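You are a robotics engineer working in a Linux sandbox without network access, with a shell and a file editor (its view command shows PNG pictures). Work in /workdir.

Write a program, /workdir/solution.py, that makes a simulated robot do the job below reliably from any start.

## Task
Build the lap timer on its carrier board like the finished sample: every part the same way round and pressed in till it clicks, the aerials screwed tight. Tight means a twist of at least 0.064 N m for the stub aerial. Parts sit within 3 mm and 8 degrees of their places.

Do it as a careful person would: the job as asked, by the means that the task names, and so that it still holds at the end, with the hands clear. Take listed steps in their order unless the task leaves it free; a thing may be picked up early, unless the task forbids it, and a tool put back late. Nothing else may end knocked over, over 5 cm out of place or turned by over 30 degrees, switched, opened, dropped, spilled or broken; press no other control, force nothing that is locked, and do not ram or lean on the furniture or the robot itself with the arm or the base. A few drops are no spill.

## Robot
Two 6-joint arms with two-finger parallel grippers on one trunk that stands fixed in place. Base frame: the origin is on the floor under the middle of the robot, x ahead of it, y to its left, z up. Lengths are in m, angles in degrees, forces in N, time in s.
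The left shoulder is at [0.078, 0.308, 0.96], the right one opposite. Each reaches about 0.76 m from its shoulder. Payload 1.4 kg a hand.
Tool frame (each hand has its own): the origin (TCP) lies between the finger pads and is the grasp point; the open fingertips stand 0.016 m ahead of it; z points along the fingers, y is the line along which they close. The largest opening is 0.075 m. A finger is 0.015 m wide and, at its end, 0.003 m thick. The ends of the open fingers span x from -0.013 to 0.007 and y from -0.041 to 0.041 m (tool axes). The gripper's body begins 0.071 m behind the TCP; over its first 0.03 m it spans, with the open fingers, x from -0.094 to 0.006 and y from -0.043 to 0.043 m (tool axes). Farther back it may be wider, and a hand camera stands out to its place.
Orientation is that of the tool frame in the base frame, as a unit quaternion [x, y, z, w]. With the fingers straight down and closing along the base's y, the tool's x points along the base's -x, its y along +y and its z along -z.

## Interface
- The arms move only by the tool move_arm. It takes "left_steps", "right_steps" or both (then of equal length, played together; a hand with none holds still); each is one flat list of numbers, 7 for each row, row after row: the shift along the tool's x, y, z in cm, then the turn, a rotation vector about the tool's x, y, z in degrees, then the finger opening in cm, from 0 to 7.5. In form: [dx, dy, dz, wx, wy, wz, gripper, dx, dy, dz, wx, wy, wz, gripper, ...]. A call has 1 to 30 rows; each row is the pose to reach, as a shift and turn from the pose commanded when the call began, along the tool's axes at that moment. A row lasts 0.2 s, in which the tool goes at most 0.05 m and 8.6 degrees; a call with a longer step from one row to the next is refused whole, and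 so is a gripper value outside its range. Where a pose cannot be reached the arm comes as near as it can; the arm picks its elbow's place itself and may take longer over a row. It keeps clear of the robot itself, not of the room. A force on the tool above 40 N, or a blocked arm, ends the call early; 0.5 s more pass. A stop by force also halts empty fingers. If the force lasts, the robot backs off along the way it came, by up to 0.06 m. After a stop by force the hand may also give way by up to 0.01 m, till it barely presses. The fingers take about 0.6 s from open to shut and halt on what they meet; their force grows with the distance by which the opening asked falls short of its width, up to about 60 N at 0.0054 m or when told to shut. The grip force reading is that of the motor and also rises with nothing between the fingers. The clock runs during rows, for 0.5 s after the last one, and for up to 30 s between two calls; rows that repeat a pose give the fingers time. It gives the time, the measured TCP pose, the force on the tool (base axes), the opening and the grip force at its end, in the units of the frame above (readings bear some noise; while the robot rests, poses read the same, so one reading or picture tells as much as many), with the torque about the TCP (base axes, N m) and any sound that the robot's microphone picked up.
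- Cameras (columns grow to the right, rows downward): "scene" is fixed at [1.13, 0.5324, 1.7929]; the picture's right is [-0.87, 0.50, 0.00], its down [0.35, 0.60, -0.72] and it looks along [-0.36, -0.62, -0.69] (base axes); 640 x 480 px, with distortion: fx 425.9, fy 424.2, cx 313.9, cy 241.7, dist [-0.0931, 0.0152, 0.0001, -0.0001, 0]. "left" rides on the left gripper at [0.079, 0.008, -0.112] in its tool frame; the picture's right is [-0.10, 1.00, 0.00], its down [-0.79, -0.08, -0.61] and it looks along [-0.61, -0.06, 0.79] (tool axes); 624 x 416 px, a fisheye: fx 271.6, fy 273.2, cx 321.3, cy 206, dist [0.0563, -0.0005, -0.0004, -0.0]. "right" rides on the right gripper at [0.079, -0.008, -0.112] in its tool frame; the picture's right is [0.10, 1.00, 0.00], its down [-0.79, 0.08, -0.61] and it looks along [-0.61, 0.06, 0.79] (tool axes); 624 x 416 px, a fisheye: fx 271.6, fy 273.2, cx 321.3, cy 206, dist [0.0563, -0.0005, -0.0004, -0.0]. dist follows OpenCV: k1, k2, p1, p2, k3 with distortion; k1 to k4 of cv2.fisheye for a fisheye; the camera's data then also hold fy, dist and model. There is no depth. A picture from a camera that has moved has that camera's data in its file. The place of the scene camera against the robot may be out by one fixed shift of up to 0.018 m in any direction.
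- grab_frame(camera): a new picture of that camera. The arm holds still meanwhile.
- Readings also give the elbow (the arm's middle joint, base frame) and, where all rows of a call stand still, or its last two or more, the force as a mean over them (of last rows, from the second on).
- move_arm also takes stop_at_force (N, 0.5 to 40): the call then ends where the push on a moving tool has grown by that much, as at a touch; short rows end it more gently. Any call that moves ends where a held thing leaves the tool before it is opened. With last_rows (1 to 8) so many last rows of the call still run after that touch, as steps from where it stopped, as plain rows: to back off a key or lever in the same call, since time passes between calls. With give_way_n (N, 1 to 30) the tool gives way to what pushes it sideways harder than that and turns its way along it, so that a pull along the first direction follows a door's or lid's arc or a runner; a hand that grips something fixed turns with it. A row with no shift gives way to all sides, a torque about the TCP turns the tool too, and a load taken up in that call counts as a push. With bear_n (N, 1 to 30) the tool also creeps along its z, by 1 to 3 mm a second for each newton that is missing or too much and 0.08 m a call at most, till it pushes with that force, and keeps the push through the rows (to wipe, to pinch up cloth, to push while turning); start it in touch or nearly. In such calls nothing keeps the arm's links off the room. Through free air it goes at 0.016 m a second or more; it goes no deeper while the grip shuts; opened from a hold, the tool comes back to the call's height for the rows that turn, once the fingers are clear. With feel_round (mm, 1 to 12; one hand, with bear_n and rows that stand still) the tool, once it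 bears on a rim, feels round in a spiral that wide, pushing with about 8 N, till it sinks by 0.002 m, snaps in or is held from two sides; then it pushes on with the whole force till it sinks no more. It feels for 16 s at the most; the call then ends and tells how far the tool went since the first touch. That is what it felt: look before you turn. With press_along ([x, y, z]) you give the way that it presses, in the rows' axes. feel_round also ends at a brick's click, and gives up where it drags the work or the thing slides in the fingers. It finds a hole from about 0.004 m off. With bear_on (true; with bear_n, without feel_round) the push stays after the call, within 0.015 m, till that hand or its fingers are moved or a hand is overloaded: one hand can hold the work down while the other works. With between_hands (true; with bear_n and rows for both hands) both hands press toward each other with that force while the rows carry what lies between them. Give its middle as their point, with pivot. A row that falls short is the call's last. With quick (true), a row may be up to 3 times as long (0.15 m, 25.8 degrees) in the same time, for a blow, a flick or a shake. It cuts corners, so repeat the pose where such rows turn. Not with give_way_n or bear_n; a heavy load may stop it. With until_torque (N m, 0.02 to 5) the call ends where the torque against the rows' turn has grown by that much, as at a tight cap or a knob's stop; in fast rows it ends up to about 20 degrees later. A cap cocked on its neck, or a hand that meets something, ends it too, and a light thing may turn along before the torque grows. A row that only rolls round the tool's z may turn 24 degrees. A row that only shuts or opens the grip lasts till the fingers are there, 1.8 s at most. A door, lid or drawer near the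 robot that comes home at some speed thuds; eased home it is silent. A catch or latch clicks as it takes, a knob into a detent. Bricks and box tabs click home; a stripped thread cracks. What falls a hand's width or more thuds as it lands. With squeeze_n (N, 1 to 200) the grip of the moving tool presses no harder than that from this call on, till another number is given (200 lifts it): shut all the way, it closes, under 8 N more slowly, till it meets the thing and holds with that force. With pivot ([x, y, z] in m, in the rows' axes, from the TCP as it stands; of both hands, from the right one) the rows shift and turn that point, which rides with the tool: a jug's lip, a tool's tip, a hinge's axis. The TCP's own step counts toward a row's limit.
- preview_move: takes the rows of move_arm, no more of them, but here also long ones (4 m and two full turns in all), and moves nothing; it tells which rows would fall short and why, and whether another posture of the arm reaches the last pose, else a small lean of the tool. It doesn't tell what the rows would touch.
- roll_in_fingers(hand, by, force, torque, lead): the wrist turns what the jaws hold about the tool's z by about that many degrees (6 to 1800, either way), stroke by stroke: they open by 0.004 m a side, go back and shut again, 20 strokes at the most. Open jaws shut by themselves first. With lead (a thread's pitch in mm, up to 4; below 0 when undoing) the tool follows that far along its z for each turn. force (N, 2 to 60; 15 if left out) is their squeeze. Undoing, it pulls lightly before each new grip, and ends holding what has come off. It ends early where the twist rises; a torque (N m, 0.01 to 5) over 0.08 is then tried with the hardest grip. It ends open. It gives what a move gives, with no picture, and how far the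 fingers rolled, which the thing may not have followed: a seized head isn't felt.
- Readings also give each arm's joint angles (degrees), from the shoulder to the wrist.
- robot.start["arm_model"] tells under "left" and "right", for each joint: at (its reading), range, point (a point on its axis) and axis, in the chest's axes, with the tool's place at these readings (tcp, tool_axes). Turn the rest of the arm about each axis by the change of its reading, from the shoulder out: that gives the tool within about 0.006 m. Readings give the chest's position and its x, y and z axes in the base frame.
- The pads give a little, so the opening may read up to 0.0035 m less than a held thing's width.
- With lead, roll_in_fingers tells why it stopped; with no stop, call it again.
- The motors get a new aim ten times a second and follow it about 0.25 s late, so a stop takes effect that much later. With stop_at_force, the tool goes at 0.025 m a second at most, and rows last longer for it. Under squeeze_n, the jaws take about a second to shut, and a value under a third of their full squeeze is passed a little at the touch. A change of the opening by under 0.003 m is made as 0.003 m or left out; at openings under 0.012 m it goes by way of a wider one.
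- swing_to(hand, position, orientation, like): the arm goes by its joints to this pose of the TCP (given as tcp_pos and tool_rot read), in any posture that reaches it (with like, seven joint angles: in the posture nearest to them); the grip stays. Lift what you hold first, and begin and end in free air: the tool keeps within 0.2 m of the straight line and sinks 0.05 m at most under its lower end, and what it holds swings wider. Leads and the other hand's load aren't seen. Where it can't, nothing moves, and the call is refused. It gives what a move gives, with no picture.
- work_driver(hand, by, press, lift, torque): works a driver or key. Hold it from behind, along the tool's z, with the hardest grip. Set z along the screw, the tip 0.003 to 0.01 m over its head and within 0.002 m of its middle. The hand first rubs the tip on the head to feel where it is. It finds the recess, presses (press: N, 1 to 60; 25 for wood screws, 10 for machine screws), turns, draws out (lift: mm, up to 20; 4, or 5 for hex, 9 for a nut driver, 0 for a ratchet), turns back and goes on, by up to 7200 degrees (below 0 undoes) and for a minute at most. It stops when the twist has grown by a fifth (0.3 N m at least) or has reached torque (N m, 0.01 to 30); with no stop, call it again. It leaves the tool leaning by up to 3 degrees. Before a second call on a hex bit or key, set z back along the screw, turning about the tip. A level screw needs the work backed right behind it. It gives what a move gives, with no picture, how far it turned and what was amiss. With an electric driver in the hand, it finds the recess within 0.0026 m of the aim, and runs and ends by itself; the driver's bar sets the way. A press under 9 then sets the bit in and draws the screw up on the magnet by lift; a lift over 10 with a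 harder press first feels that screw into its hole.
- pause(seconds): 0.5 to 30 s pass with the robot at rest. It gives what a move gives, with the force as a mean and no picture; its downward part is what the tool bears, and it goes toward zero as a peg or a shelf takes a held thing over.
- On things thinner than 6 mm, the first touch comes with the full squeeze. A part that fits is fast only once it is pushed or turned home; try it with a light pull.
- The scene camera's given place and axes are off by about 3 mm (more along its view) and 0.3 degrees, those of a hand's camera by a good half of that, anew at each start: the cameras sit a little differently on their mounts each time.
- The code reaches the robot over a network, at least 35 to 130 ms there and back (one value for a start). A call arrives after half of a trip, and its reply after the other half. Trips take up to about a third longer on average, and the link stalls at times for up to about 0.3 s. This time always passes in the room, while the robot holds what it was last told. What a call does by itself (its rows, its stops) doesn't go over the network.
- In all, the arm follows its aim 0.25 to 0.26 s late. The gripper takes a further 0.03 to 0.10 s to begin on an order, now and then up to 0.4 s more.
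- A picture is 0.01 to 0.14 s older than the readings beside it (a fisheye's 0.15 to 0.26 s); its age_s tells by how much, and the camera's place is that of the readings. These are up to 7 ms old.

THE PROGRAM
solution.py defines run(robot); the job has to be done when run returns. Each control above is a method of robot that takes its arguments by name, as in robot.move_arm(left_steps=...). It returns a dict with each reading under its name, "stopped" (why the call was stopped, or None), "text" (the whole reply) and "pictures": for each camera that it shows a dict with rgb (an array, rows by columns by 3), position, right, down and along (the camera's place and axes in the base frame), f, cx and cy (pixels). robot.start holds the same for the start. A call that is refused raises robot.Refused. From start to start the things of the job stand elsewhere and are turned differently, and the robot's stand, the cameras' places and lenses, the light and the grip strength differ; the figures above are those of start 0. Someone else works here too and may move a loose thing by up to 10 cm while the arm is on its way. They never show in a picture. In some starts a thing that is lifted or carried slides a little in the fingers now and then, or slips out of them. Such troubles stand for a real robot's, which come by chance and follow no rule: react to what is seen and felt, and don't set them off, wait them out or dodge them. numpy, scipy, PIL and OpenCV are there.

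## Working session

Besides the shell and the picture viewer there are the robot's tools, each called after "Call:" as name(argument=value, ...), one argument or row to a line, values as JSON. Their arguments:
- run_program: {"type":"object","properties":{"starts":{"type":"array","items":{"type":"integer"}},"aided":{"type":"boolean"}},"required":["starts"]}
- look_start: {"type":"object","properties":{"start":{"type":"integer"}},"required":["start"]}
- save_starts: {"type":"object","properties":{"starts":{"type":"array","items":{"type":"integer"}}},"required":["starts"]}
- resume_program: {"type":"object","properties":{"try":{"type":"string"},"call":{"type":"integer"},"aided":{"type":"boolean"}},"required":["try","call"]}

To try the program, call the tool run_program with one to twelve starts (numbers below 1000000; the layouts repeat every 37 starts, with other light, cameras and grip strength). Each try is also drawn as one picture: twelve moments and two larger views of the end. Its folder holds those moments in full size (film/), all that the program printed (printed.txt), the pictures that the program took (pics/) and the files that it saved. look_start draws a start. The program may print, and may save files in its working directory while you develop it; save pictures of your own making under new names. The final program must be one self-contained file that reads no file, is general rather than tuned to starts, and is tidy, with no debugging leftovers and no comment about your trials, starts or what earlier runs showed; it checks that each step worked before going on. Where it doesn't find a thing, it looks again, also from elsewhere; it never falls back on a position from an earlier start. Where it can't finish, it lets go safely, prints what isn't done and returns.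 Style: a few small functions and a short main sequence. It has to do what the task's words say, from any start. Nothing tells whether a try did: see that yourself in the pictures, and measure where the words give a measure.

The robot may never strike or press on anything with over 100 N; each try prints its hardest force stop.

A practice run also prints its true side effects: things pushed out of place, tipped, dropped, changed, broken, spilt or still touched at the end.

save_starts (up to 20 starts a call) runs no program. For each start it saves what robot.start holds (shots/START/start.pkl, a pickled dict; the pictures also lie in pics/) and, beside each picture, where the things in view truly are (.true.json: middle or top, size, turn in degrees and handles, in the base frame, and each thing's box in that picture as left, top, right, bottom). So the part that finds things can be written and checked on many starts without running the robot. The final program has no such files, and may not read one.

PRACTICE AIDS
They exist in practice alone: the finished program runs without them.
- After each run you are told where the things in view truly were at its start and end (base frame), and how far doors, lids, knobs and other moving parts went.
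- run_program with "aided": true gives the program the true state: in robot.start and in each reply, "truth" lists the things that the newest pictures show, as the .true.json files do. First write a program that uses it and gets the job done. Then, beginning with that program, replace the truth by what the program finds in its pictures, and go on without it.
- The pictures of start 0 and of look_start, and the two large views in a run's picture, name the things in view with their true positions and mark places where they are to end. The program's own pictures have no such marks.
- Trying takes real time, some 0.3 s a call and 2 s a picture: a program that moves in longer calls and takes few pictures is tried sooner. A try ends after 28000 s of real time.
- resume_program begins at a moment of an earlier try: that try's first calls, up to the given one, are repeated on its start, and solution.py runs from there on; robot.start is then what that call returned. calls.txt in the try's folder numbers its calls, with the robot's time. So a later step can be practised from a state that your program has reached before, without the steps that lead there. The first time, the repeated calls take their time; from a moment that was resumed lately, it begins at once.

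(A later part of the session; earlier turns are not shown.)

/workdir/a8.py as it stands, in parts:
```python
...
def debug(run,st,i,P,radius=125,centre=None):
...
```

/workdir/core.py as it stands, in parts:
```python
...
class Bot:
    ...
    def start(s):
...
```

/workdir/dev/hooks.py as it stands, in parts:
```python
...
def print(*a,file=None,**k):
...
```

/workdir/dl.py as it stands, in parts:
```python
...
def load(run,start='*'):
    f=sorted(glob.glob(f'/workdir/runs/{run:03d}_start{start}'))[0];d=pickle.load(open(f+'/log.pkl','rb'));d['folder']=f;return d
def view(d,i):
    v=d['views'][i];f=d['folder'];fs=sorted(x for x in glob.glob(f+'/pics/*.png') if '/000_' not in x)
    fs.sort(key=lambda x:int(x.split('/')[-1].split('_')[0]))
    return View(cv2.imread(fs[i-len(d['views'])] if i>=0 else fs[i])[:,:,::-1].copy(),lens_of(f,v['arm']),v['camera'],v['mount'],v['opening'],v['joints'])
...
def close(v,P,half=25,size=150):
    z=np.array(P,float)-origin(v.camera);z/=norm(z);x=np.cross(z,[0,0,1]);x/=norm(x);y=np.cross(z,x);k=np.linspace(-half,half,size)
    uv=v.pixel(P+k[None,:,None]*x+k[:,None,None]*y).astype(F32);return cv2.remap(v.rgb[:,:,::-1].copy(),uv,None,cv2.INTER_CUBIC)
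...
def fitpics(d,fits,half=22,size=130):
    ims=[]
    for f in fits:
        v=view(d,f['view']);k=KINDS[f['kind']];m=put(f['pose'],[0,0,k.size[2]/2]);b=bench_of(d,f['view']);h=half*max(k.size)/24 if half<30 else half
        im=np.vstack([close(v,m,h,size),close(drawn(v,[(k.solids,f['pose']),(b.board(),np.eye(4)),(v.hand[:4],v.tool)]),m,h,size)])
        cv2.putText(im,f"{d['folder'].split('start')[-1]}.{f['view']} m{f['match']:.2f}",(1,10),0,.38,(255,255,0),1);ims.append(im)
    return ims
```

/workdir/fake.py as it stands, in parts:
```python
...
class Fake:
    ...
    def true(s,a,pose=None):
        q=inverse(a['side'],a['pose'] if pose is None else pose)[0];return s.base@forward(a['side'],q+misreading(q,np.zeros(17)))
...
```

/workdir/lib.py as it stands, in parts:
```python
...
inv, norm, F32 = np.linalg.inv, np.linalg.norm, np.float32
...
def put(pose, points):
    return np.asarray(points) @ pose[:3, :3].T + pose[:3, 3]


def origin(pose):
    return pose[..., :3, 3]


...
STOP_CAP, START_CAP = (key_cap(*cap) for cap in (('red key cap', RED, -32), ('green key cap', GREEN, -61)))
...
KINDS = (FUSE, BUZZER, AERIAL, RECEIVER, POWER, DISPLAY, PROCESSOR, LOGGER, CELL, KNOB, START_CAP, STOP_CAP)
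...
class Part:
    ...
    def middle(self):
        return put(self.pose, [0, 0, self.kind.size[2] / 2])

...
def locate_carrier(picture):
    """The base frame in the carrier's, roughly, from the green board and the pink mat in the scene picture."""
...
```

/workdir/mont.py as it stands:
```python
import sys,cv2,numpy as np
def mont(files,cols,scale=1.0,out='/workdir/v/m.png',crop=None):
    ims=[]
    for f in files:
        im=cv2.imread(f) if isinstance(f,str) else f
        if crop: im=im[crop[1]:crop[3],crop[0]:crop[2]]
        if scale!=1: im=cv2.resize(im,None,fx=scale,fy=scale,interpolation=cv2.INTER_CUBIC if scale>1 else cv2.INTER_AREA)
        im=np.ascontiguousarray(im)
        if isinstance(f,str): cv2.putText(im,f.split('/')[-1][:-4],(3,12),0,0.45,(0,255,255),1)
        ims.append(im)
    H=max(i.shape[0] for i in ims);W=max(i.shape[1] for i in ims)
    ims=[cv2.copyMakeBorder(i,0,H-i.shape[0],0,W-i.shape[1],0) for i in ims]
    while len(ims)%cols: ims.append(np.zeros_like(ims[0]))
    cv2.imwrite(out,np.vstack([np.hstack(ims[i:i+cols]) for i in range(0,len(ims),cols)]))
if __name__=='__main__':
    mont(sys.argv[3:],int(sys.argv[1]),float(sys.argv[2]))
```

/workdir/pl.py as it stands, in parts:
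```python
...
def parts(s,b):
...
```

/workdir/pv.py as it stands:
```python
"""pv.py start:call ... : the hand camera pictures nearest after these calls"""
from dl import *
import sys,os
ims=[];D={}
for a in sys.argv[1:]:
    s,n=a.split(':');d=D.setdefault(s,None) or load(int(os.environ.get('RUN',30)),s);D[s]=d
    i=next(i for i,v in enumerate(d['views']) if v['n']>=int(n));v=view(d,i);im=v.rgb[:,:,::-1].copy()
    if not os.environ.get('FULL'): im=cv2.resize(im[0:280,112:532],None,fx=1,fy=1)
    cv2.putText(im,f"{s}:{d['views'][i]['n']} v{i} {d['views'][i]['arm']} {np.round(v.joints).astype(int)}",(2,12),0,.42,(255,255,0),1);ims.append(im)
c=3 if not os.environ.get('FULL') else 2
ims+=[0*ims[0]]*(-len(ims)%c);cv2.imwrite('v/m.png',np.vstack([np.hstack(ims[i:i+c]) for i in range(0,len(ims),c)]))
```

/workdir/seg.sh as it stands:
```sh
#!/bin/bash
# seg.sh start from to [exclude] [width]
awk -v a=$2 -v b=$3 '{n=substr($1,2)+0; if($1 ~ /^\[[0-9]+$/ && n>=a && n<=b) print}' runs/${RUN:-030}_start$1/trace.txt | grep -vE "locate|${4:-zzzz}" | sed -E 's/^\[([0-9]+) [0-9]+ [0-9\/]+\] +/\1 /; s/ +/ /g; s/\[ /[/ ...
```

```bash
cd /workdir && cat dl.py; cat src/b_models.py
```

```text
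from lib import *
import pickle,glob,json,common_dev
from mont import mont
np.set_printoptions(precision=2,suppress=True,linewidth=170,legacy='1.25')
_L={}
def lens_of(folder,arm):
    if (folder,arm) not in _L:
        j=json.load(open(sorted(glob.glob(f'{folder}/pics/*_{arm}.json'))[0]));j['rgb']=np.zeros((416,624,3));_L[folder,arm]=Lens(j)
    return _L[folder,arm]
def load(run,start='*'):
    f=sorted(glob.glob(f'/workdir/runs/{run:03d}_start{start}'))[0];d=pickle.load(open(f+'/log.pkl','rb'));d['folder']=f;return d
def view(d,i):
    v=d['views'][i];f=d['folder'];fs=sorted(x for x in glob.glob(f+'/pics/*.png') if '/000_' not in x)
    fs.sort(key=lambda x:int(x.split('/')[-1].split('_')[0]))
    return View(cv2.imread(fs[i-len(d['views'])] if i>=0 else fs[i])[:,:,::-1].copy(),lens_of(f,v['arm']),v['camera'],v['mount'],v['opening'],v['joints'])
def ortho(v,x0,x1,y0,y1,z,res,grid=0):
    X,Y=np.meshgrid(np.arange(x1,x0,-res),np.arange(y1,y0,-res),indexing='ij')
    uv=v.pixel(np.stack([X,Y,0*X+z],-1)).astype(F32);im=cv2.remap(v.rgb[:,:,::-1].copy(),uv,None,cv2.INTER_CUBIC)
    if grid:
        for x in np.arange(np.ceil(x0/grid)*grid,x1,grid):
            for y in np.arange(np.ceil(y0/grid)*grid,y1,grid): cv2.circle(im,(int((y1-y)/res),int((x1-x)/res)),2 if x%100==0 and y%100==0 else 1,(255,255,0),-1)
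    return im
def close(v,P,half=25,size=150):
    z=np.array(P,float)-origin(v.camera);z/=norm(z);x=np.cross(z,[0,0,1]);x/=norm(x);y=np.cross(z,x);k=np.linspace(-half,half,size)
    uv=v.pixel(P+k[None,:,None]*x+k[:,None,None]*y).astype(F32);return cv2.remap(v.rgb[:,:,::-1].copy(),uv,None,cv2.INTER_CUBIC)
def drawn(v,bodies,alpha=1):
    w=np.s_[0:416,0:624];D=Drawing(v.lens,[(s,inv(v.camera)@p) for s,p in bodies],w);R=mean4(D.colours[D.face]);a=mean4((D.face>0).astype(F32))[...,None]
    return View(np.clip(R if alpha==1 else v.rgb*(1-a*alpha)+R*a*alpha,0,255).astype(np.uint8),v.lens,v.camera,v.mount,v.opening,v.joints)
class FakeRobot:
    Refused=ValueError
    def swing_to(s,**k): raise ValueError
    def __init__(s,d):
        st=int(d['folder'].split('start')[-1]);s.start=common_dev.start(st%37)
def rig_of(d):
    rig=Rig(FakeRobot(d));rig.base=d['base']
    for a in rig.arms: a.errors=np.r_[d['errors'][a.name],0,0][:17];a.tcp_sightings=d['tcp'][a.name];rig.sightings[a]=list(d['sightings'][a.name])
    return rig
NAMES={'video receiver module':RECEIVER,'green processor module':PROCESSOR,'purple logger module':LOGGER,'blue display module':DISPLAY,'red power module':POWER,'round buzzer':BUZZER,'yellow fuse':FUSE,'round cell':CELL,'stub aerial':AERIAL,'red key cap':STOP_CAP,'green key cap':START_CAP,'menu knob':KNOB}
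def centre_of(v):
    c=v.camera;r=(c@turn('x',19))[:3,2];return origin(c)-origin(c)[2]*r/r[2]
def parts_of(L): return [Part(KINDS[k],*p) for k,*p in L]
FURN=height_map([TABLE,LEDGE,*FIXTURES])
def bench_of(d,i):
    v=d['views'][i];b=Bench.__new__(Bench);b.loose,b.fitted=parts_of(v['loose']),parts_of(v['fitted']);P=lambda x:x if np.ndim(x)>1 else at(*x);b.missed=[];b.tray=moved(P(v['tray']),TRAY);b.carrier=v.get('carrier',np.eye(4));b.failures=[];b.furniture=FURN;b.mat=moved(P(v.get('mat',(0,0,0))),MAT);b.rig=type('R',(),{})();b.update();return b
def fitpics(d,fits,half=22,size=130):
    ims=[]
    for f in fits:
        v=view(d,f['view']);k=KINDS[f['kind']];m=put(f['pose'],[0,0,k.size[2]/2]);b=bench_of(d,f['view']);h=half*max(k.size)/24 if half<30 else half
        im=np.vstack([close(v,m,h,size),close(drawn(v,[(k.solids,f['pose']),(b.board(),np.eye(4)),(v.hand[:4],v.tool)]),m,h,size)])
        cv2.putText(im,f"{d['folder'].split('start')[-1]}.{f['view']} m{f['match']:.2f}",(1,10),0,.38,(255,255,0),1);ims.append(im)
    return ims
# ---------------------------------------------------------------- the carrier, the bench, the parts, the hand

BLACK, DARK, GREY, SILVER, WHITE = (28, 28, 30), (38, 36, 38), (120, 120, 120), (180, 180, 182), (195, 195, 196)
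RED, GREEN, GOLD, BOARD = (190, 48, 42), (70, 180, 86), (165, 130, 52), (42, 92, 60)
ORANGE, YELLOW, BRICK, MAROON = (204, 106, 55), (182, 150, 38), (135, 38, 30), (95, 16, 14)
PURPLE, NAVY, BLUE, STEEL = (88, 52, 135), (28, 52, 115), (66, 132, 175), (138, 136, 142)
WOOD, PINK, PLANK, SLATE = (183, 155, 106), (197, 140, 158), (173, 149, 116), (130, 130, 132)
CARRIER_HEIGHT = 771.6
BENCH = -11.6
ROWS = (-81, -27, 27, 81)


def socket(x, y, length, width, low=0.0):
    walls = [box(x + s * (length - 1.5) / 2, y, 1.5, width, low, low + 6.8, GREY, WHITE) for s in (1, -1)]
    walls += [box(x, y + s * (width - 1.5) / 2, length - 3, 1.5, low, low + 6.8, GREY, WHITE) for s in (1, -1)]
    for wall in walls:
        wall.colours[wall.normals[:, :2] @ (wall.corners.mean(0)[:2] - [x, y]) < -.5] = 74
    return walls + [box(x, y, length - 1.5, width - 1.5, low, low + .3, (45, 45, 45))]


def legend(x, y, length, width, colour=(115, 150, 132)):
    return [box(x, y, length, width, 0, .05, colour)]


def bay(x, y, length, width, spacing, far, near):
    """The two sockets of a module and the print round them."""
    solids = socket(x + spacing, y, 8.05, far + 3.6) + socket(x - spacing, y, 8.05, near + 3.6)
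    for s in (1, -1):
        solids += legend(x + s * (length + 3) / 2, y, .6, width + 3, WHITE)
        solids += legend(x, y + s * (width + 3) / 2, length + 3, .6, WHITE)
    return solids + legend(x, y, 4.5, min(width - 3, 29))


def carrier():
    solids = [box(0, 0, 140.6, 219.6, -2, 0, BOARD), box(0, 0, 146.3, 225.6, BENCH, -2, (68, 70, 84))]
    for y in ROWS:
        solids += bay(30, y, 28, 24, 10, 18, 11)
        solids += [rod(58, y, 11, 0, 5.9, GOLD, sides=6), rod(58, y, 5.5, 0, 10.8, GOLD, sides=10)]
    solids += bay(-32, 4, 48, 22, 19, 16, 10) + bay(-10, -44, 26, 40, 9, 26, 14) + bay(-10, -93, 24, 20, 8, 15, 9)
    solids += socket(58, 54, 12.6, 14.6) + socket(58, -54, 13.6, 13.6)
    for y, colour in ((-32, RED), (-61, GREEN)):
        solids += [box(-50, y, 11.8, 11.8, 0, 4.8, colour), rod(-50, y, 3.9, 0, 8.5, DARK, sides=8)]
    solids += [box(-50, -93, 12.8, 12.8, 0, 6.7, (100, 98, 108)), rod(-50, -93, 6, 0, 16, GREY, sides=10)]
    for x in (-14, -50):
        solids += [box(x, 68, 19, 72, 0, 1.8, DARK), box(x, 33.6, 19, 3.2, 0, 13.8, DARK, RED),
                   box(x, 102.4, 19, 3.2, 0, 13.8, DARK),
                   box(x, 53.2, 2.3, 9.6, 0, 1.9, RED), box(x, 53.2, 9.6, 2.3, 0, 1.9, RED)]
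        solids += [box(x + a, 68 + b, 2.7, 7.6, 0, 10.8, DARK) for a in (10.9, -10.9) for b in (23.7, -23.7)]
    solids += [rod(x, y, 6, 0, 1.5, GREY, sides=8) for x in (66, -66) for y in (105.5, -105.5)]
    for words in ((45, 54, 4, 15), (45, -54, 3.5, 19), (-62, -32, 5, 18), (-62, -61, 4.5, 19), (-64, -91, 5, 19),
                  (-66, 67, 4.5, 52)):
        solids += legend(*words)
    return solids


def module(length, width, spacing, far, near, colour, strip):
    """A module's two headers, its board and its white strip, which marks the +x end."""
    x, along, across = strip
    return [box(spacing, 0, 4.5, far, 0, 6.4, BLACK), box(-spacing, 0, 4.5, near, 0, 6.4, BLACK),
            box(0, 0, length, width, 6.4, 8, colour), box(x, 0, along, across, 6.4, 8.2, WHITE)]


@dataclass(eq=False)
class Kind:
    """A sort of part. Its origin is the middle of its underside; a cell's is its minus end."""
    name: str
    solids: list
    seats: list       # its poses on the finished board
    size: tuple
    symmetry: int     # how many turns about z look and fit alike
    holds: tuple      # heights at which it may be gripped
    floor: float      # how low the fingertips may reach on it when it goes in
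    rim: float        # how far over its seat it rests when it misses
    lean: tuple       # how far it is tipped along x and y to hook an edge into its socket; below 0 if it has the hole
    round: bool = True
    guises: tuple = ()  # what else it may look like

    @cached_property
    def bulk(self):
        """Points all through it, about its middle."""
        points = (np.indices((11, 11, 11)).reshape(3, -1).T - 5) / 11 * self.size
        inside = [((points + [0, 0, self.size[2] / 2]) @ s.normals.T <= s.offsets).all(1) for s in self.solids]
        return points[np.any(inside, 0)]


def key_cap(name, colour, y):
    """Between the fingers a cap lies in shade, and its glossy top turns dark or grey."""
    side, tops = np.multiply(colour, .75), (np.multiply(colour, .3), np.multiply(colour, .25) + 80)
    return Kind(name, [rod(0, 0, 15, 0, 11, colour), rod(0, 0, 4.4, -.1, 5, BLACK)], [at(-50, y, 4.8)], (15, 15, 11),
                24, (7,), -1, 3.7, (-5, -5), guises=[[rod(0, 0, 15, 0, 11, tuple(side), tuple(top))] for top in tops])


LOGGER_SOCKETS = socket(8, 0, 8.05, 17.7, 8.1) + socket(-8, 0, 8.05, 11.7, 8.1)
FINS = [box(-3, y * 3.53, 17.2, 1.15, 8, 16, MAROON, BRICK) for y in range(-2, 3)]
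RECEIVER = Kind('video receiver', module(28, 24, 10, 18, 11, BLACK, (11.66, 3.3, 20))
                + [box(-2.05, 0, 21.3, 22.1, 8, 15, SILVER), box(4.4, 0, 5, 17, 8, 15.1, ORANGE)],
                [at(30, y) for y in ROWS], (28, 24, 15), 1, (7.2,), .8, 6.8, (8, 4), False)
PROCESSOR = Kind('processor', module(48, 22, 19, 16, 10, BOARD, (19, 4.15, 16.4)) + LOGGER_SOCKETS
                 + [box(-20.1, 0, 6.8, 8.3, 8, 10.8, STEEL), box(.4, 0, 8.7, 8.7, 8, 9, BLACK)],
                 [at(-32, 4)], (48, 22, 14.9), 1, (7.2,), .8, 6.8, (7, 4), False)
LOGGER = Kind('logger', module(24, 22, 8, 15, 9, PURPLE, (9.3, 3.3, 18.7))
              + [box(-2.16, 0, 16.5, 20.8, 8, 13, STEEL), box(-2, 0, 11, 13.1, 8, 13.1, PURPLE)],
              [at(-32, 4, 8.1)], (24, 22, 13), 1, (7.2,), .8, 6.8, (8, 4), False)
SCREENS = [module(26, 40, 9, 26, 14, NAVY, (10.6, 3.1, 28.5)) + [box(-2.3, 0, 20, 38.9, 8, 14, BLACK, glass)]
           for glass in (BLACK, (82, 78, 88))]  # seen at a flat angle, the glass turns grey
DISPLAY = Kind('display', SCREENS[0], [at(-10, -44)], (26, 40, 14), 1, (7.2,), .8, 6.8, (8, 4), False, SCREENS[1:])
POWER = Kind('power module', module(24, 20, 8, 15, 9, BRICK, (9.1, 3.3, 16.6)) + FINS + [box(-3, 0, 17.2, 14, 8, 10, MAROON)],
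             [at(-10, -93)], (24, 20, 16), 1, (7.2,), .8, 6.8, (8, 4), False)
BUZZER = Kind('buzzer', [box(0, 0, 10.2, 10.2, 0, 5.9, BLACK), rod(0, 0, 16, 5.9, 17, DARK), rod(0, 0, 3.3, 7, 17.1, GREY)],
              [at(58, -54)], (16, 16, 17), 4, (14,), 8.5, 6.8, (6, 6))
FUSE = Kind('fuse', [box(0, 0, 9, 11, 0, 6.8, DARK), box(0, 0, 12, 14, 6.8, 20, YELLOW),
                     box(0, 0, 7.3, 9.6, 19, 20.1, WHITE)],
            [at(58, 54)], (12, 14, 20), 2, (15.5,), 8.5, 6.8, (6, 6), False)
CELL = Kind('cell', [rod(0, 0, 18, 0, 53.9, BLUE), rod(0, 0, 18.1, 53.9, 64.2, RED), rod(0, 0, 7, 60, 65.5, SILVER)],
            [at(x, 100.5, 10.8) @ turn('x', 90) for x in (-14, -50)], (18, 18, 65), 24, (32.5,), -1, 12, (0, 4))
AERIAL = Kind('stub aerial', [rod(0, 0, 11.4, 0, 8.15, GOLD), rod(0, 0, 5.5, -.1, 5, BLACK),
                              rod(0, 0, 13, 8.15, 47.6, DARK), rod(0, 0, 7.5, 40, 50, DARK)],
              [at(58, y, 5.9) for y in ROWS], (13, 13, 50), 24, (27, 40), 10, 4.9, (-4, -4))
STOP_CAP, START_CAP = (key_cap(*cap) for cap in (('red key cap', RED, -32), ('green key cap', GREEN, -61)))
KNOB = Kind('menu knob', [rod(0, 0, 20, 0, 16, (165, 152, 140), (152, 150, 154)), rod(0, 0, 6.5, -.1, 5, BLACK)],
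            [at(-50, -93, 8)], (20, 20, 16), 24, (9,), -1, 8, (-5, -5),
            guises=[[rod(0, 0, 18.6, 15, 16, (grey, grey, grey + 6))] for grey in (40, 110, 180)])  # it mirrors
KINDS = (FUSE, BUZZER, AERIAL, RECEIVER, POWER, DISPLAY, PROCESSOR, LOGGER, CELL, KNOB, START_CAP, STOP_CAP)


def kit_tray():
    solids = [box(-38, 234, 203, 168, 0, 10, PLANK)] + [rod(42, y, 5, 0, 16, SILVER) for y in (168, 212, 256, 300)]
    for x in (-16, -68):
        solids += [box(x, 234, 18.5, 64, 0, 12, PLANK)]
        solids += [box(x + a, 234 + b, 2.6, 8, 0, 21, PLANK) for a in (10.7, -10.7) for b in (24, -24)]
    return moved(at(z=BENCH), solids)


CARRIER = carrier()
TABLE = box(20.5, -176, 400, 1050, -32, BENCH, (90, 60, 45), WOOD)
LEDGE = box(20.5, 449, 400, 200, -50, -32, SLATE)  # the lower table at the bench's left end
MAT = [box(-77.5, -290, 128, 280, BENCH, BENCH + 6, PINK)]
TRAY = kit_tray()
SAMPLE = moved(at(97.4, -300.2, -1.5), CARRIER + [s for k in KINDS for seat in k.seats for s in moved(seat, k.solids)])
SIGN = [rod(168, -143, 72, BENCH, 2, DARK), box(170, -143, 30, 110, BENCH, 130, DARK)]
SCALE, DRONE = box(183, 261, 172, 152, BENCH, 6, DARK), box(200, -520, 190, 170, BENCH, 90, DARK)
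BIN = box(60, 450, 394, 146, -32, -2, DARK)
FIXTURES = SAMPLE + SIGN + [SCALE, DRONE, BIN]

# Cross-sections of a finger from tip to root: tool z, front x, back x, thickness.
FINGER = np.array([(16, 5, -6, 3), (-13, 6.6, -30.7, 7), (-38, 7, -55, 17), (-48, 7, -95, 23), (-71, 7, -95, 24)])


def finger_rings(opening, side):
    return np.array([[(x, side * (opening / 2 + y), z) for x, y in ((front, .4), (front, t), (back, t), (back, .5))]
                     for z, front, back, t in FINGER])


def hand_solids(opening):
    rings = [finger_rings(opening, side) for side in (1, -1)]
    pieces = [hull(np.r_[r[i], r[i + 1]], DARK) for i in range(len(FINGER) - 1) for r in rings]
    return pieces + [box(-44, 0, 100, 86, -101, -69, DARK)]
```

```bash
cd /workdir && export RUN=033 OMP_NUM_THREADS=1; ./seg.sh 645 42 70 lower | cut -c1-170; echo; ./seg.sh 645 1245 1302 lower | cut -c1-150; echo; ./seg.sh 649 758 835 lower | cut -c1-150; echo; ./seg.sh 653 1196 1203 | cut -c1-150; grep -h "scan.*cell" runs/033_start653/trace.txt | head -8 | cut -c1-200; RUN=33 python pv.py 645:44 645:56 645:66 649:760 649:771 649:783 653:1198 653:1200 653:1202
```

```text
42 scan v18 [-110. 30. 0.] ['cell', 'video rec', 'logger', 'stub aeri']
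42 scan v18 [-90. 160. 0.] ['cell', 'menu knob', 'stub aeri', 'red key c', 'stub aeri', 'stub aeri']
42 scan v18 [-80. 280. 0.] ['menu knob', 'red key c', 'green key', 'stub aeri', 'stub aeri']
42 scan v18 [10. 230. 0.] ['red key c', 'cell', 'green key', 'stub aeri', 'stub aeri']
42 INSTALL fuse [58. 54. 0.]
45 scan v19 [-1.9 -192.8 -5.6] ['processor [-62.3 -163. 1.5] yaw -69 tilt 2 q0.54', 'video receiver [31.5 -147.6 -4.8] yaw -127 tilt 0 q0.86', 'fuse [-1. -195.1 -5.7] yaw
45 DRAG fuse [-1. -195.1 -5.7] yaw 126 tilt 90 q0.30 right p32 y20 l-0 [6.8 18.8 0. ]
54 TROUBLE the fuse lay badly and was dragged aside 
56 scan v21 [4.7 -174.1 -5.8] ['processor [-62. -161.5 1.3] yaw -74 tilt 3 q0.39', 'video receiver [32.6 -144.6 -4.3] yaw -126 tilt 0 q0.84', 'fuse [-0.7 -185.7 -5. ] yaw
56 DRAG fuse [-0.7 -185.7 -5. ] yaw 137 tilt 90 q0.77 right p32 y0 l-0 [13.7 -37.6 0. ]
64 TROUBLE the fuse lay badly and was dragged aside 
66 scan v23 [11.8 -223.5 -5.7] []
68 scan v24 [11.8 -223.5 -5.7] ['processor', 'video rec', 'video rec']
68 TROUBLE the fuse is not where it was 
68 SEARCH fuse 3
70 scan v25 [10. -200. 0.] ['processor', 'video rec']

1247 FREE True 10.2
1249 taken w18.7 slip [1.8 -0. -0.7 0. 0.5 0.1]
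1249 goal SEAT ('p40 y-0 l0', 'slack 11')
1252 AT [-2. 2.7 11.3 -4.1 -8.1 0. ] raw [-2. 2.7 11.3 -4.1 -8.6 0. ] slip [1.9 -0.1 -0.5 0. 0.9 0. ] m0.57 
1255 ON [-6.6 2.2 5.1 -4.3 7.8 -0.3] raw [-4. 2.3 4.6 -4.2 7.8 -1. ] slip [-0.4 -1.7 0.1 0. -15.1 0.7] m0.79 want z8.5
1259 HOOKED [-1. 1.] [0. 0.] [-5.5 -0. 1.5 -0.9 1.2 0.4] lean 9 elbow 78
1260 AT [-6.1 1.3 3.7 -0.9 0.9 0.4] raw [-5.9 1.3 3.7 -1. 0.9 0.5] slip [0. -1.5 0.1 -0. -15. 0.8] m0.59 
1260 SITS False [6.2 3.7 1.3]
1262 FREE True 10.5
1265 AT [-1.9 -3.9 14.9 4. 7. -0.1] raw [-1.1 -3.9 14.8 3.9 6.2 -0.1] slip [0.4 -1.8 0.5 -0. -14.2 0.9] m0.78 
1268 ON [1. -3.6 4. 4.1 7.5 -0.4] raw [2. -3.5 3.8 4.1 7.2 -0.4] slip [0.5 -1.6 0.4 -0.1 -13.9 0.8] m0.77 want z8.7
1272 HOOKED [1. -1.] [1.8 0.1] [0.2 0.3 4.8 0.3 0.4 0.1] lean 9 elbow 76
1273 PUSH 21 False [1.7 0.2 7.1 0.5 -1.1 -0.4]
1274 PUSH 28 False [3. -0.2 1.2 0.9 -0.8 0.1]
1275 AT [2. 1.2 0.1 0.9 -0.9 0.4] raw [2.1 1.2 0.1 0.9 -1.3 0.4] slip [-0.2 -1.6 -0.3 -0.1 -13.6 0.9] m0.54 
1275 SITS True [2.3 0.1 1.3]
1278 FASTEN right p40 y-0 l0 [-8.7 0. 17.5] 0 slack 11
1283 <move_arm> {'stopped': 'stopped in row 12 (right hand): the arm was blocked (hand on something outside)'}
1285 PUSH 30 False [3.6 0.6 2.2 0.8 -1.1 -0.4]
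1290 SITS False [4.4 5.7 1.1]
1290 REVIEW False
1292 scan v256 [-8. -97. 13.7] ['power module [-0.2 -93.9 9.2] yaw 2 tilt 4 q0.75']
1292 DRAG power module [-0.2 -93.9 9.2] yaw 2 tilt 4 q0.75 right p40 y40 l0 [-32.5 56.3 0. ]
1300 TROUBLE the power module lay badly and was dragged aside 
1302 scan v258 [-33. -37.9 9.7] ['power module [-4.5 -70.2 10.2] yaw 95 tilt 93 q0.42']
1302 DRAG power module [-4.5 -70.2 10.2] yaw 95 tilt 93 q0.42 left p40 y-40 l0 [-39.4 -6.9 0. ]

758 INSTALL stub aerial [58. 81. 5.9]
761 scan v149 [95.8 168.3 -5.3] ['stub aerial [102.6 173.7 -5.4] yaw -73 tilt 90 q0.33', 'green key cap [61.8 191.2 3.9] yaw -3 tilt 0 q0.36']
761 DRAG stub aerial [102.6 173.7 -5.4] yaw -73 tilt 90 q0.33 left p48 y-0 l-0 [-10. -17.3 0. ]
769 TROUBLE the stub aerial lay badly and was dragged aside 
771 scan v151 [88.8 148.5 -0.8] []
773 scan v152 [88.8 148.5 -0.8] ['stub aeri', 'green key']
773 TROUBLE the stub aerial is not where it was 
775 scan v153 [102.3 165.8 -5.3] ['stub aerial [106.3 162.3 -7.1] yaw -73 tilt 88 q0.41', 'green key cap [79.8 167.7 -5.6] yaw 11 tilt 0 q0.48']
775 DRAG stub aerial [106.3 162.3 -7.1] yaw -73 tilt 88 q0.41 left p48 y0 l-0 [-15.3 -12.9 0. ]
781 TROUBLE the stub aerial does not lie as it did 
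783 scan v155 [103.1 166.4 -4.2] ['green key cap [61.4 191.2 4. ] yaw -0 tilt 0 q0.45']
785 scan v156 [103.1 166.4 -4.2] ['stub aeri', 'green key']
785 TROUBLE the stub aerial is not where it was 
787 scan v157 [102.1 167.8 -5.4] ['stub aerial [103. 173.8 -6.3] yaw -72 tilt 91 q0.33', 'green key cap [61.3 191.1 3.9] yaw -4 tilt 0 q0.36']
787 DRAG stub aerial [103. 173.8 -6.3] yaw -72 tilt 91 q0.33 left p48 y-0 l0 [-18.8 -6.8 0. ]
795 TROUBLE the stub aerial lay badly and was dragged aside 
797 scan v159 [79.7 159.3 -1.1] ['green key cap [60.3 192.6 4.3] yaw 13 tilt 0 q0.36', 'video receiver [105.3 165.5 -4.2] yaw -34 tilt 178 q0.30']
799 scan v160 [79.7 159.3 -1.1] ['cell', 'green key']
799 TROUBLE the stub aerial is not where it was 
799 SEARCH stub aerial 6
801 scan v161 [10. 145. 0.] ['cell', 'video rec', 'green key']
803 scan v162 [10. 260. 0.] ['cell', 'red key c', 'green key']
805 scan v163 [10. 30. 0.] ['menu knob']
807 scan v164 [-110. 145. 0.] ['cell']
809 scan v165 [-110. 260. 0.] ['cell', 'cell', 'red key c']
811 scan v166 [10. 375. 0.] ['red key c', 'menu knob', 'cell']
813 scan v167 [-110. 30. 0.] ['menu knob']
816 scan v168 [10. -85. 0.] ['video rec', 'logger', 'green key']
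819 scan v169 [-110. 375. 0.] ['cell', 'stub aeri', 'stub aeri', 'red key c']
821 scan v170 [-115.2 358. 4. ] ['cell [-131.8 293.6 6.7] yaw -143 tilt 90 q1.01', 'stub aerial [-85.8 354.9 -0.7] yaw 7 tilt 64 q0.39']
821 take stub aerial [-85.8 354.9 -0.7] yaw 7 tilt 64 q0.39 left p11 y6 l-1 cost 13.6
826 ABANDON w0.0 [-77.5 349.3 8.6]
829 TROUBLE the hand does not hold the stub aerial squarely 
831 scan v172 [-88.8 351.2 -9. ] ['cell [-132.3 294.7 6.9] yaw -143 tilt 90 q1.12', 'red key cap [-52.4 312.9 3.8] yaw 13 tilt 0 q0.75']
833 scan v173 [-88.8 351.2 -9. ] ['cell', 'red key c']
833 TROUBLE the stub aerial is not where it was 
833 SEARCH stub aerial 8

1196 INSTALL cell [-50. 100.5 10.8]
1198 scan v238 [-25.8 315.6 7.4] []
1200 scan v239 [-25.8 315.6 7.4] ['cell']
1200 TROUBLE the cell is not where it was 
1202 scan v240 [25.3 362.5 -23. ] ['cell [26.8 364.9 -22.5] yaw -180 tilt 90 q0.54']
1202 TROUBLE the cell cannot be reached where it lies 
[42 99 603/106]  scan v18 [-80. 280.   0.] ['cell', 'stub aeri']
[42 99 623/115]  scan v18 [ 10. 230.   0.] ['cell', 'cell', 'stub aeri']
[44 131 661/119]  scan v19 [-110.  260.    0.] ['cell', 'stub aeri', 'cell']
[46 137 732/140]  scan v20 [-110.  145.    0.] ['stub aeri', 'cell', 'menu knob', 'green key', 'stub aeri', 'red key c']
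[48 161 774/147]  scan v21 [ 10. 260.   0.] ['cell', 'cell', 'stub aeri']
[52 203 926/195]  scan v23 [ 10. 145.   0.] ['cell', 'stub aeri']
[54 213 1100/244]  scan v24 [ 10. 375.   0.] ['cell', 'cell']
[649 1476 4269/585]  scan v137 [ 15.7 159.9   4.9] ['cell [-21.1 238.    9.3] yaw -88 tilt 90 q0.88', 'stub aerial [ 11.5 163.9   5. ] yaw 9 tilt 91 q0.72']
```

View /workdir/v/m.png

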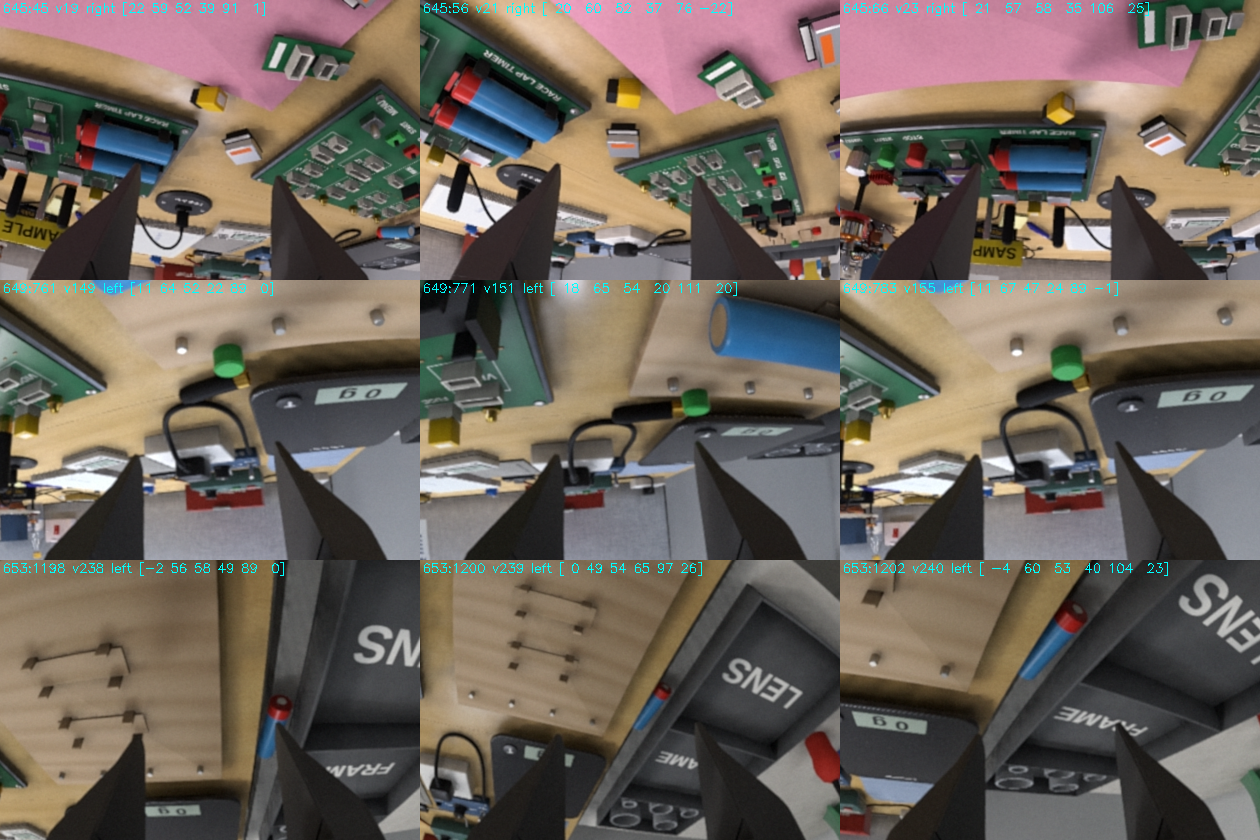

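```bash
cd /workdir && export RUN=033 OMP_NUM_THREADS=1; ./seg.sh 651 1205 1215 | cut -c1-170; grep -h "green key" runs/033_start639/trace.txt | grep -v locate | cut -c1-230 | head -12; cat > z1.py <<'E'
from dl import *
d=load(33,651);ims=[]
for n in (1207,1210,1217,1220,1223,1230,1238,1245):
    i=next(i for i,v in enumerate(d['views']) if v['n']>=n);f=[f for f in d['fits'] if f['view']==i and KINDS[f['kind']] is STOP_CAP]
    ims+=fitpics(d,[max(f,key=lambda f:f['match'])],30,160)
d=load(33,639);r=[]
for n in (36,38,40,42):
    i=next(i for i,v in enumerate(d['views']) if v['n']>=n);r.append(cv2.resize(view(d,i).rgb[0:280,112:532,::-1],(320,213)))
r2=[]
for n in (1151,1240,1316,1327):
    i=next(i for i,v in enumerate(d['views']) if v['n']>=n);r2.append(cv2.resize(view(d,i).rgb[0:280,112:532,::-1],(320,213)))
cv2.imwrite('v/m.png',np.vstack([np.hstack(ims),np.hstack(r),np.hstack(r2)]))
E
python z1.py; python - <<'E'
import pl,numpy as np,json,glob
for s in (10,):
    for f in glob.glob(f'/workdir/shots/{s}/pics/*scene*.true.json'):
        j=json.load(open(f)); j=j if isinstance(j,list) else j.get('things',j)
        for t in j:
            if any(k in t['name'] for k in('cap','knob','carrier','tray','base')): print(t['name'],t['centre'],t.get('tilt'))
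E
```

```text
1205 INSTALL red key cap [-50. -32. 4.8]
1208 scan v232 [-125.9 112.3 -6.2] ['red key cap [-127.3 114.1 -6.1] yaw 48 tilt 0 q1.13']
1208 take red key cap [-127.3 114.1 -6.1] yaw 48 tilt 0 q1.13 left p-0 y-57 l-0 cost 1.6
1210 lower 12 0 [0.1 0.6 0.1] lag [-0.9 1.6 -2.8 3.4 -0.1 -0.5]
1212 lower 26 0 [0.3 0.5 0. ] lag [-3.1 0.2 -0.8 1.5 -3.8 -3.8]
1215 FREE True 10.5
[1201 2452 6514/499] INSTALL green key cap [-50.  -61.    4.8]
[1201 2452 6514/499]  SEARCH green key cap 0
[1238 2554 6714/551] TROUBLE no loose green key cap was found 
[1314 2724 7017/587] INSTALL green key cap [-50.  -61.    4.8]
[1314 2724 7017/587]  SEARCH green key cap 1
[1325 2747 7053/593]  scan v273 [ 10. 145.   0.] ['green key']
[1329 2757 7075/600] TROUBLE the green key cap is not where it was 
[1329 2757 7075/600]  SEARCH green key cap 2
[1368 2850 7240/631] TROUBLE no loose green key cap was found 
[1368 2850 7240/631] INSTALL green key cap [-50.  -61.    4.8]
[1368 2850 7240/631]  SEARCH green key cap 2
[1406 2931 7381/661] TROUBLE no loose green key cap was found 
```

View /workdir/v/m.png

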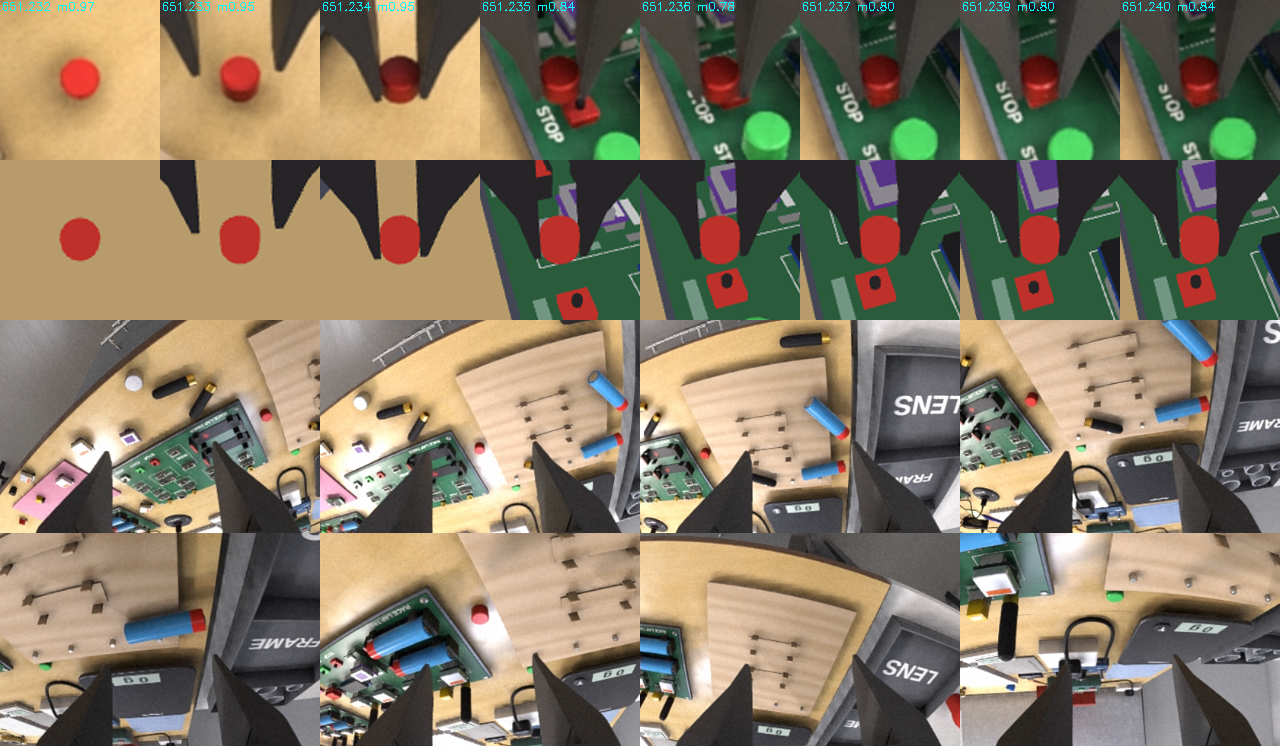

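```bash
cd /workdir && export OMP_NUM_THREADS=1; sed -n 1,25p pl.py | cut -c1-220; cat a8.py | cut -c1-250; sed -n '/^def likeness/,/^def [a-z_]*(/p' src/c_vision.py; sed -n '/def shows/,/^$/p' src/c_vision.py; cat > z2.py <<'E'
import pl
from dl import *
for st in range(37):
    s=common_dev.start(st);c=-origin(locate_carrier(s['pictures']['scene']))[:2];c=np.round(c/50)*50
    P=pl.parts(st,c)
    print(st,c,len(P),[(p.kind.name[:8],*np.round(p.middle).astype(int)) for p in P if p.middle[0]+c[0]>635 or p.middle[0]>62 or p.middle[1]>305 or (-15<p.middle[0]<35 and p.middle[1]<-170)])
E
python z2.py
```

```text
# offline planner check on true layouts
from dl import *
import sys,time
from multiprocessing import Pool
B=json.load(open('boards.json'))
class FB:
    def fixed_heights(s): return height_map([x for p in s.fitted for x in p.solids],s.H)
H0=height_map([TABLE,*MAT,*TRAY,*FIXTURES]);G0=height_map([TABLE,*MAT,TRAY[0]])
ORDER=[(FUSE,0),(BUZZER,0),(AERIAL,1),(AERIAL,2),(AERIAL,0),(AERIAL,3),(RECEIVER,1),(RECEIVER,2),(RECEIVER,0),(RECEIVER,3),(POWER,0),(DISPLAY,0),(PROCESSOR,0),(LOGGER,0),(CELL,0),(CELL,1),(KNOB,0),(START_CAP,0),(STOP_CAP
def parts(s,b):
    P=[];rng=np.random.default_rng(s)
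    for t in common_dev.truth(s):
        k=NAMES[t['name']];c=np.array(t['centre'])*1e3-[*b,771.6]
        if k is CELL: R=turn('z',t['yaw'])@turn('y',90)
        elif t['tilt']>60: R=turn('z',t['yaw'])@turn('y',90)
        else: R=turn('z',t['yaw']+90)
        p=Part(k,at(*c)@R@at(z=-k.size[2]/2));z=corners(p.solids)[:,2].min();p.pose=at(z=max(height_at(G0,c),BENCH)-z)@p.pose;P.append(p)
    for k in (KNOB,START_CAP,STOP_CAP):
        while 1:
            c=np.array([rng.uniform(-165,-90),rng.uniform(-100,300),0])
            if min(norm((p.middle-c)[:2]) for p in P)>45 and abs(height_at(grow(H0,12),c)-height_at(G0,c))<.1: break
        P.append(Part(k,at(c[0],c[1],height_at(G0,c))))
    return P
def desc(arm,h): return f"{arm.name[0]}{np.degrees(np.arcsin(-h[2,0])):.0f}"+(f"/{np.degrees(np.arcsin(h[2,1])):.0f}" if abs(h[2,1])>.05 else '')
def one(s):
from dl import *
import sys,lib
def debug(run,st,i,P,radius=125,centre=None):
    d=load(run,st);b=bench_of(d,i);V=view(d,i);V.information=d['views'][i]['information'];P=np.array(P,float)
    S=Scan(b,V);kinds=[k for k in KINDS if b.seats_left(k)]
    S.patch(P);G=sorted((g for k in kinds for g in S.guesses(k)),key=lambda g:-g[0])
    print('==',st,i,'dist %.0f'%norm(origin(V.camera)-P),'info',V.information is not None)
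    for g in G[:6]:
        s,p=S.polish(*g[1:]);q=p.quality;m=b.refine(V,p,3);print('  %s rough %.0f score %.0f q %.2f m %.2f'%(p.kind.name,g[0],s,q,m),p.middle,'up %.1f'%p.pose[2,2])
    ims=[close(V,P,40,200)]
    for a in (S.thing,S.known):
        W=View(np.repeat((a*255).astype(np.uint8)[...,None],3,2),V.lens,V.camera,V.mount,V.opening,V.joints);ims.append(close(W,P,40,200))
    return ims
if __name__=='__main__':
    mont(debug(29,511,112,[69,-145,-5])+debug(29,511,122,[69,-145,-5])+debug(29,511,124,[69,-145,-5])+debug(29,511,5,[69,-145,-5])+debug(29,493,33,[79,163,-6])+debug(29,493,31,[79,163,-6])+debug(29,493,18,[79,163,-6]),6)
def likeness(view, solids, pose, scenery, reach=0):
    """How well the drawn body correlates with the picture where it fits best, and the pose that puts it there."""
    eye = inv(view.camera)
    window = view.lens.window(put(eye @ pose, corners(solids)), 4)
    bodies = [(solids, eye @ pose), (view.hand[:4], inv(view.mount))] + [(s, eye @ p) for s, p in scenery]
    drawing = Drawing(view.lens, bodies, window)
    upward = np.where(drawing.body == 0, drawing.normals @ pose[2, :3], drawing.normals[:, 2]).clip(0, 1)[:, None]
    drawn = tones(blur(mean4((drawing.colours * (SIDE_LIGHT + upward * np.subtract(1, SIDE_LIGHT)))[drawing.face]), 1))
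    own = grow(np.uint8((drawing.body[drawing.face] == 0).any(2)), 3).astype(F32) * view.clear[window]
    wider = tuple(slice(part.start, part.stop + 2 * reach) for part in window)
    seen, usable = (cv2.copyMakeBorder(image, *[reach] * 4, cv2.BORDER_CONSTANT)[wider]
                    for image in (tones(blur(view.rgb.astype(F32), .6)), view.clear.astype(F32)))

    def total(image, template):
        return cv2.matchTemplate(usable * image, own * template, cv2.TM_CCORR).astype(float)

    count, products, powers = total(1, 1) + 1e-3, 0, np.zeros((2, 1, 1))
    for a, b in zip(np.moveaxis(seen - seen.mean((0, 1)), -1, 0), np.moveaxis(drawn - drawn.mean((0, 1)), -1, 0)):
        sums = total(a, 1), total(1, b)
        products = products + total(a, b) - sums[0] * sums[1] / count
        powers = powers + np.array([total(a * a, 1), total(1, b * b)]) - np.square(sums) / count
    scores = products / np.sqrt(np.abs(powers.prod(0)) + 1) * np.minimum(count / (.7 * own.sum() + 1), 1)
    row, column = np.unravel_index(scores.argmax(), scores.shape)
    middle = put(eye @ pose, corners(solids).mean(0))
    shift = view.lens.ray(view.lens.pixel(middle) + [column - reach, row - reach]) * norm(middle) - middle
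    return scores.max(), at(*view.camera[:3, :3] @ shift) @ pose


def finger_offset(view, mount):
    def shows(self, solids):
        columns, rows = self.pixel(corners(solids)).T
        return map_coordinates(np.uint8(self.clear), [rows, columns], order=0).mean() > .85

0 [550.  -0.] 19 [('processo', 0, -213, -4), ('cell', -29, 313, 7)]
1 [500.  -0.] 19 [('processo', 69, -153, -4), ('stub aer', -45, 307, 5)]
2 [450. -50.] 19 [('cell', -51, 314, 7)]
3 [500. 100.] 19 [('logger', 77, -160, -5), ('cell', 1, 308, 7)]
4 [500.  50.] 19 [('cell', -21, 316, 7)]
5 [500. 150.] 19 [('cell', -114, 319, -3), ('cell', -8, 318, 7)]
6 [500. 100.] 19 [('logger', 1, -226, -5)]
7 [600.  50.] 19 [('cell', -10, 317, 7)]
8 [550.  -0.] 19 [('processo', 4, -181, -4), ('display', 73, -144, -5), ('stub aer', -79, 306, 5)]
9 [450. 100.] 19 []
10 [600.  -0.] 19 [('video re', 62, -144, -4), ('cell', 21, 308, 7), ('cell', -65, 318, 7)]
11 [600. 150.] 19 [('display', 43, -170, -5)]
12 [600.  50.] 19 [('video re', -10, -180, -4), ('stub aer', -32, 317, 5)]
13 [500. -50.] 19 [('stub aer', 76, 122, -5)]
14 [650.  50.] 19 [('video re', 59, -151, -4), ('power mo', 5, -220, -4), ('cell', -66, 312, 7), ('stub aer', 19, 246, 5)]
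15 [600.  50.] 19 [('stub aer', 49, 282, 5)]
16 [600. 100.] 19 [('fuse', -2, -193, -6), ('cell', 74, 159, -3), ('stub aer', 67, 199, -5)]
17 [600.  -0.] 19 [('video re', 69, -151, -4), ('stub aer', 3, 309, 5)]
18 [500.  50.] 19 [('stub aer', 89, 209, -5), ('stub aer', 86, 299, -5)]
19 [450. 150.] 19 [('cell', 11, 319, -3)]
20 [600.  -0.] 19 [('stub aer', 103, 169, -5)]
21 [550.  -0.] 19 []
22 [550.  50.] 19 [('video re', 13, -209, -4), ('stub aer', 90, 155, -5), ('stub aer', -147, 329, -5)]
23 [600.  -0.] 19 [('display', 64, -164, -5), ('cell', 85, 289, -3)]
24 [600.  -0.] 19 [('fuse', 80, -161, -6), ('cell', -29, 316, 7)]
25 [600.  -0.] 19 [('processo', 54, -150, -4), ('stub aer', 1, 308, 5)]
26 [550.  50.] 19 []
27 [500. 100.] 19 [('power mo', 64, -146, -4), ('cell', -65, 369, -3)]
28 [550. 100.] 19 [('cell', -110, 313, 7), ('stub aer', 70, 231, -5)]
29 [450.  50.] 19 []
30 [550. -50.] 19 [('logger', 69, -145, -5), ('cell', -134, 306, 7)]
31 [600.  50.] 19 [('cell', -24, 309, 7)]
32 [600. 100.] 19 []
33 [450.   0.] 19 [('video re', 6, -221, -4), ('stub aer', 86, 223, -5)]
34 [600. -50.] 19 [('stub aer', 63, 213, 5)]
35 [600. 150.] 19 [('cell', -46, 310, 7), ('stub aer', -102, 356, -5)]
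36 [550. -50.] 19 [('cell', -32, 319, -3)]
```

```bash
cd /workdir && export OMP_NUM_THREADS=1; cat > z3.py <<'E'
from dl import *
d=load(33,653);ims=[];P=np.array([0,330,0.])
for i,v in enumerate(d['views']):
    V=None
    if v['arm']=='left':
        c=put(inv(v['camera']),P)
        if c[2]>0 and norm(c[:2])/c[2]<1.0 and norm(c)<380:
            V=view(d,i);im=close(V,P,75,150);cv2.putText(im,str(v['n']),(2,12),0,.45,(0,0,255),1);ims.append(im)
ims=ims[::max(1,len(ims)//24+1)] if len(ims)>24 else ims
ims+=[0*ims[0]]*(-len(ims)%8);A=np.vstack([np.hstack(ims[i:i+8]) for i in range(0,len(ims),8)]);cv2.imwrite('v/m.png',A)
E
python z3.py; ls runs/033_start653/film; cat > z4.py <<'E'
from a8 import *
ims=debug(33,639,274,[72,165,-6])+debug(33,645,23,[12,-222,-5])+debug(33,649,151,[103,168,-5])+debug(33,653,20,[80,-161,-6])
mont(ims,6)
E
cat mont.py; grep -h "scan v27[345]" runs/033_start639/trace.txt | cut -c1-200
```

```text
00_0s.png
01_69s.png
02_203s.png
03_406s.png
04_560s.png
05_771s.png
06_1177s.png
07_1620s.png
08_1998s.png
09_2334s.png
10_2878s.png
11_3225s.png
import sys,cv2,numpy as np
def mont(files,cols,scale=1.0,out='/workdir/v/m.png',crop=None):
    ims=[]
    for f in files:
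        im=cv2.imread(f) if isinstance(f,str) else f
        if crop: im=im[crop[1]:crop[3],crop[0]:crop[2]]
        if scale!=1: im=cv2.resize(im,None,fx=scale,fy=scale,interpolation=cv2.INTER_CUBIC if scale>1 else cv2.INTER_AREA)
        im=np.ascontiguousarray(im)
        if isinstance(f,str): cv2.putText(im,f.split('/')[-1][:-4],(3,12),0,0.45,(0,255,255),1)
        ims.append(im)
    H=max(i.shape[0] for i in ims);W=max(i.shape[1] for i in ims)
    ims=[cv2.copyMakeBorder(i,0,H-i.shape[0],0,W-i.shape[1],0) for i in ims]
    while len(ims)%cols: ims.append(np.zeros_like(ims[0]))
    cv2.imwrite(out,np.vstack([np.hstack(ims[i:i+cols]) for i in range(0,len(ims),cols)]))
if __name__=='__main__':
    mont(sys.argv[3:],int(sys.argv[1]),float(sys.argv[2]))
[1325 2747 7053/593]  scan v273 [ 10. 145.   0.] ['green key']
[1327 2752 7064/597]  scan v274 [ 73.3 163.2  -6.2] []
[1329 2757 7075/600]  scan v275 [ 73.3 163.2  -6.2] []
```

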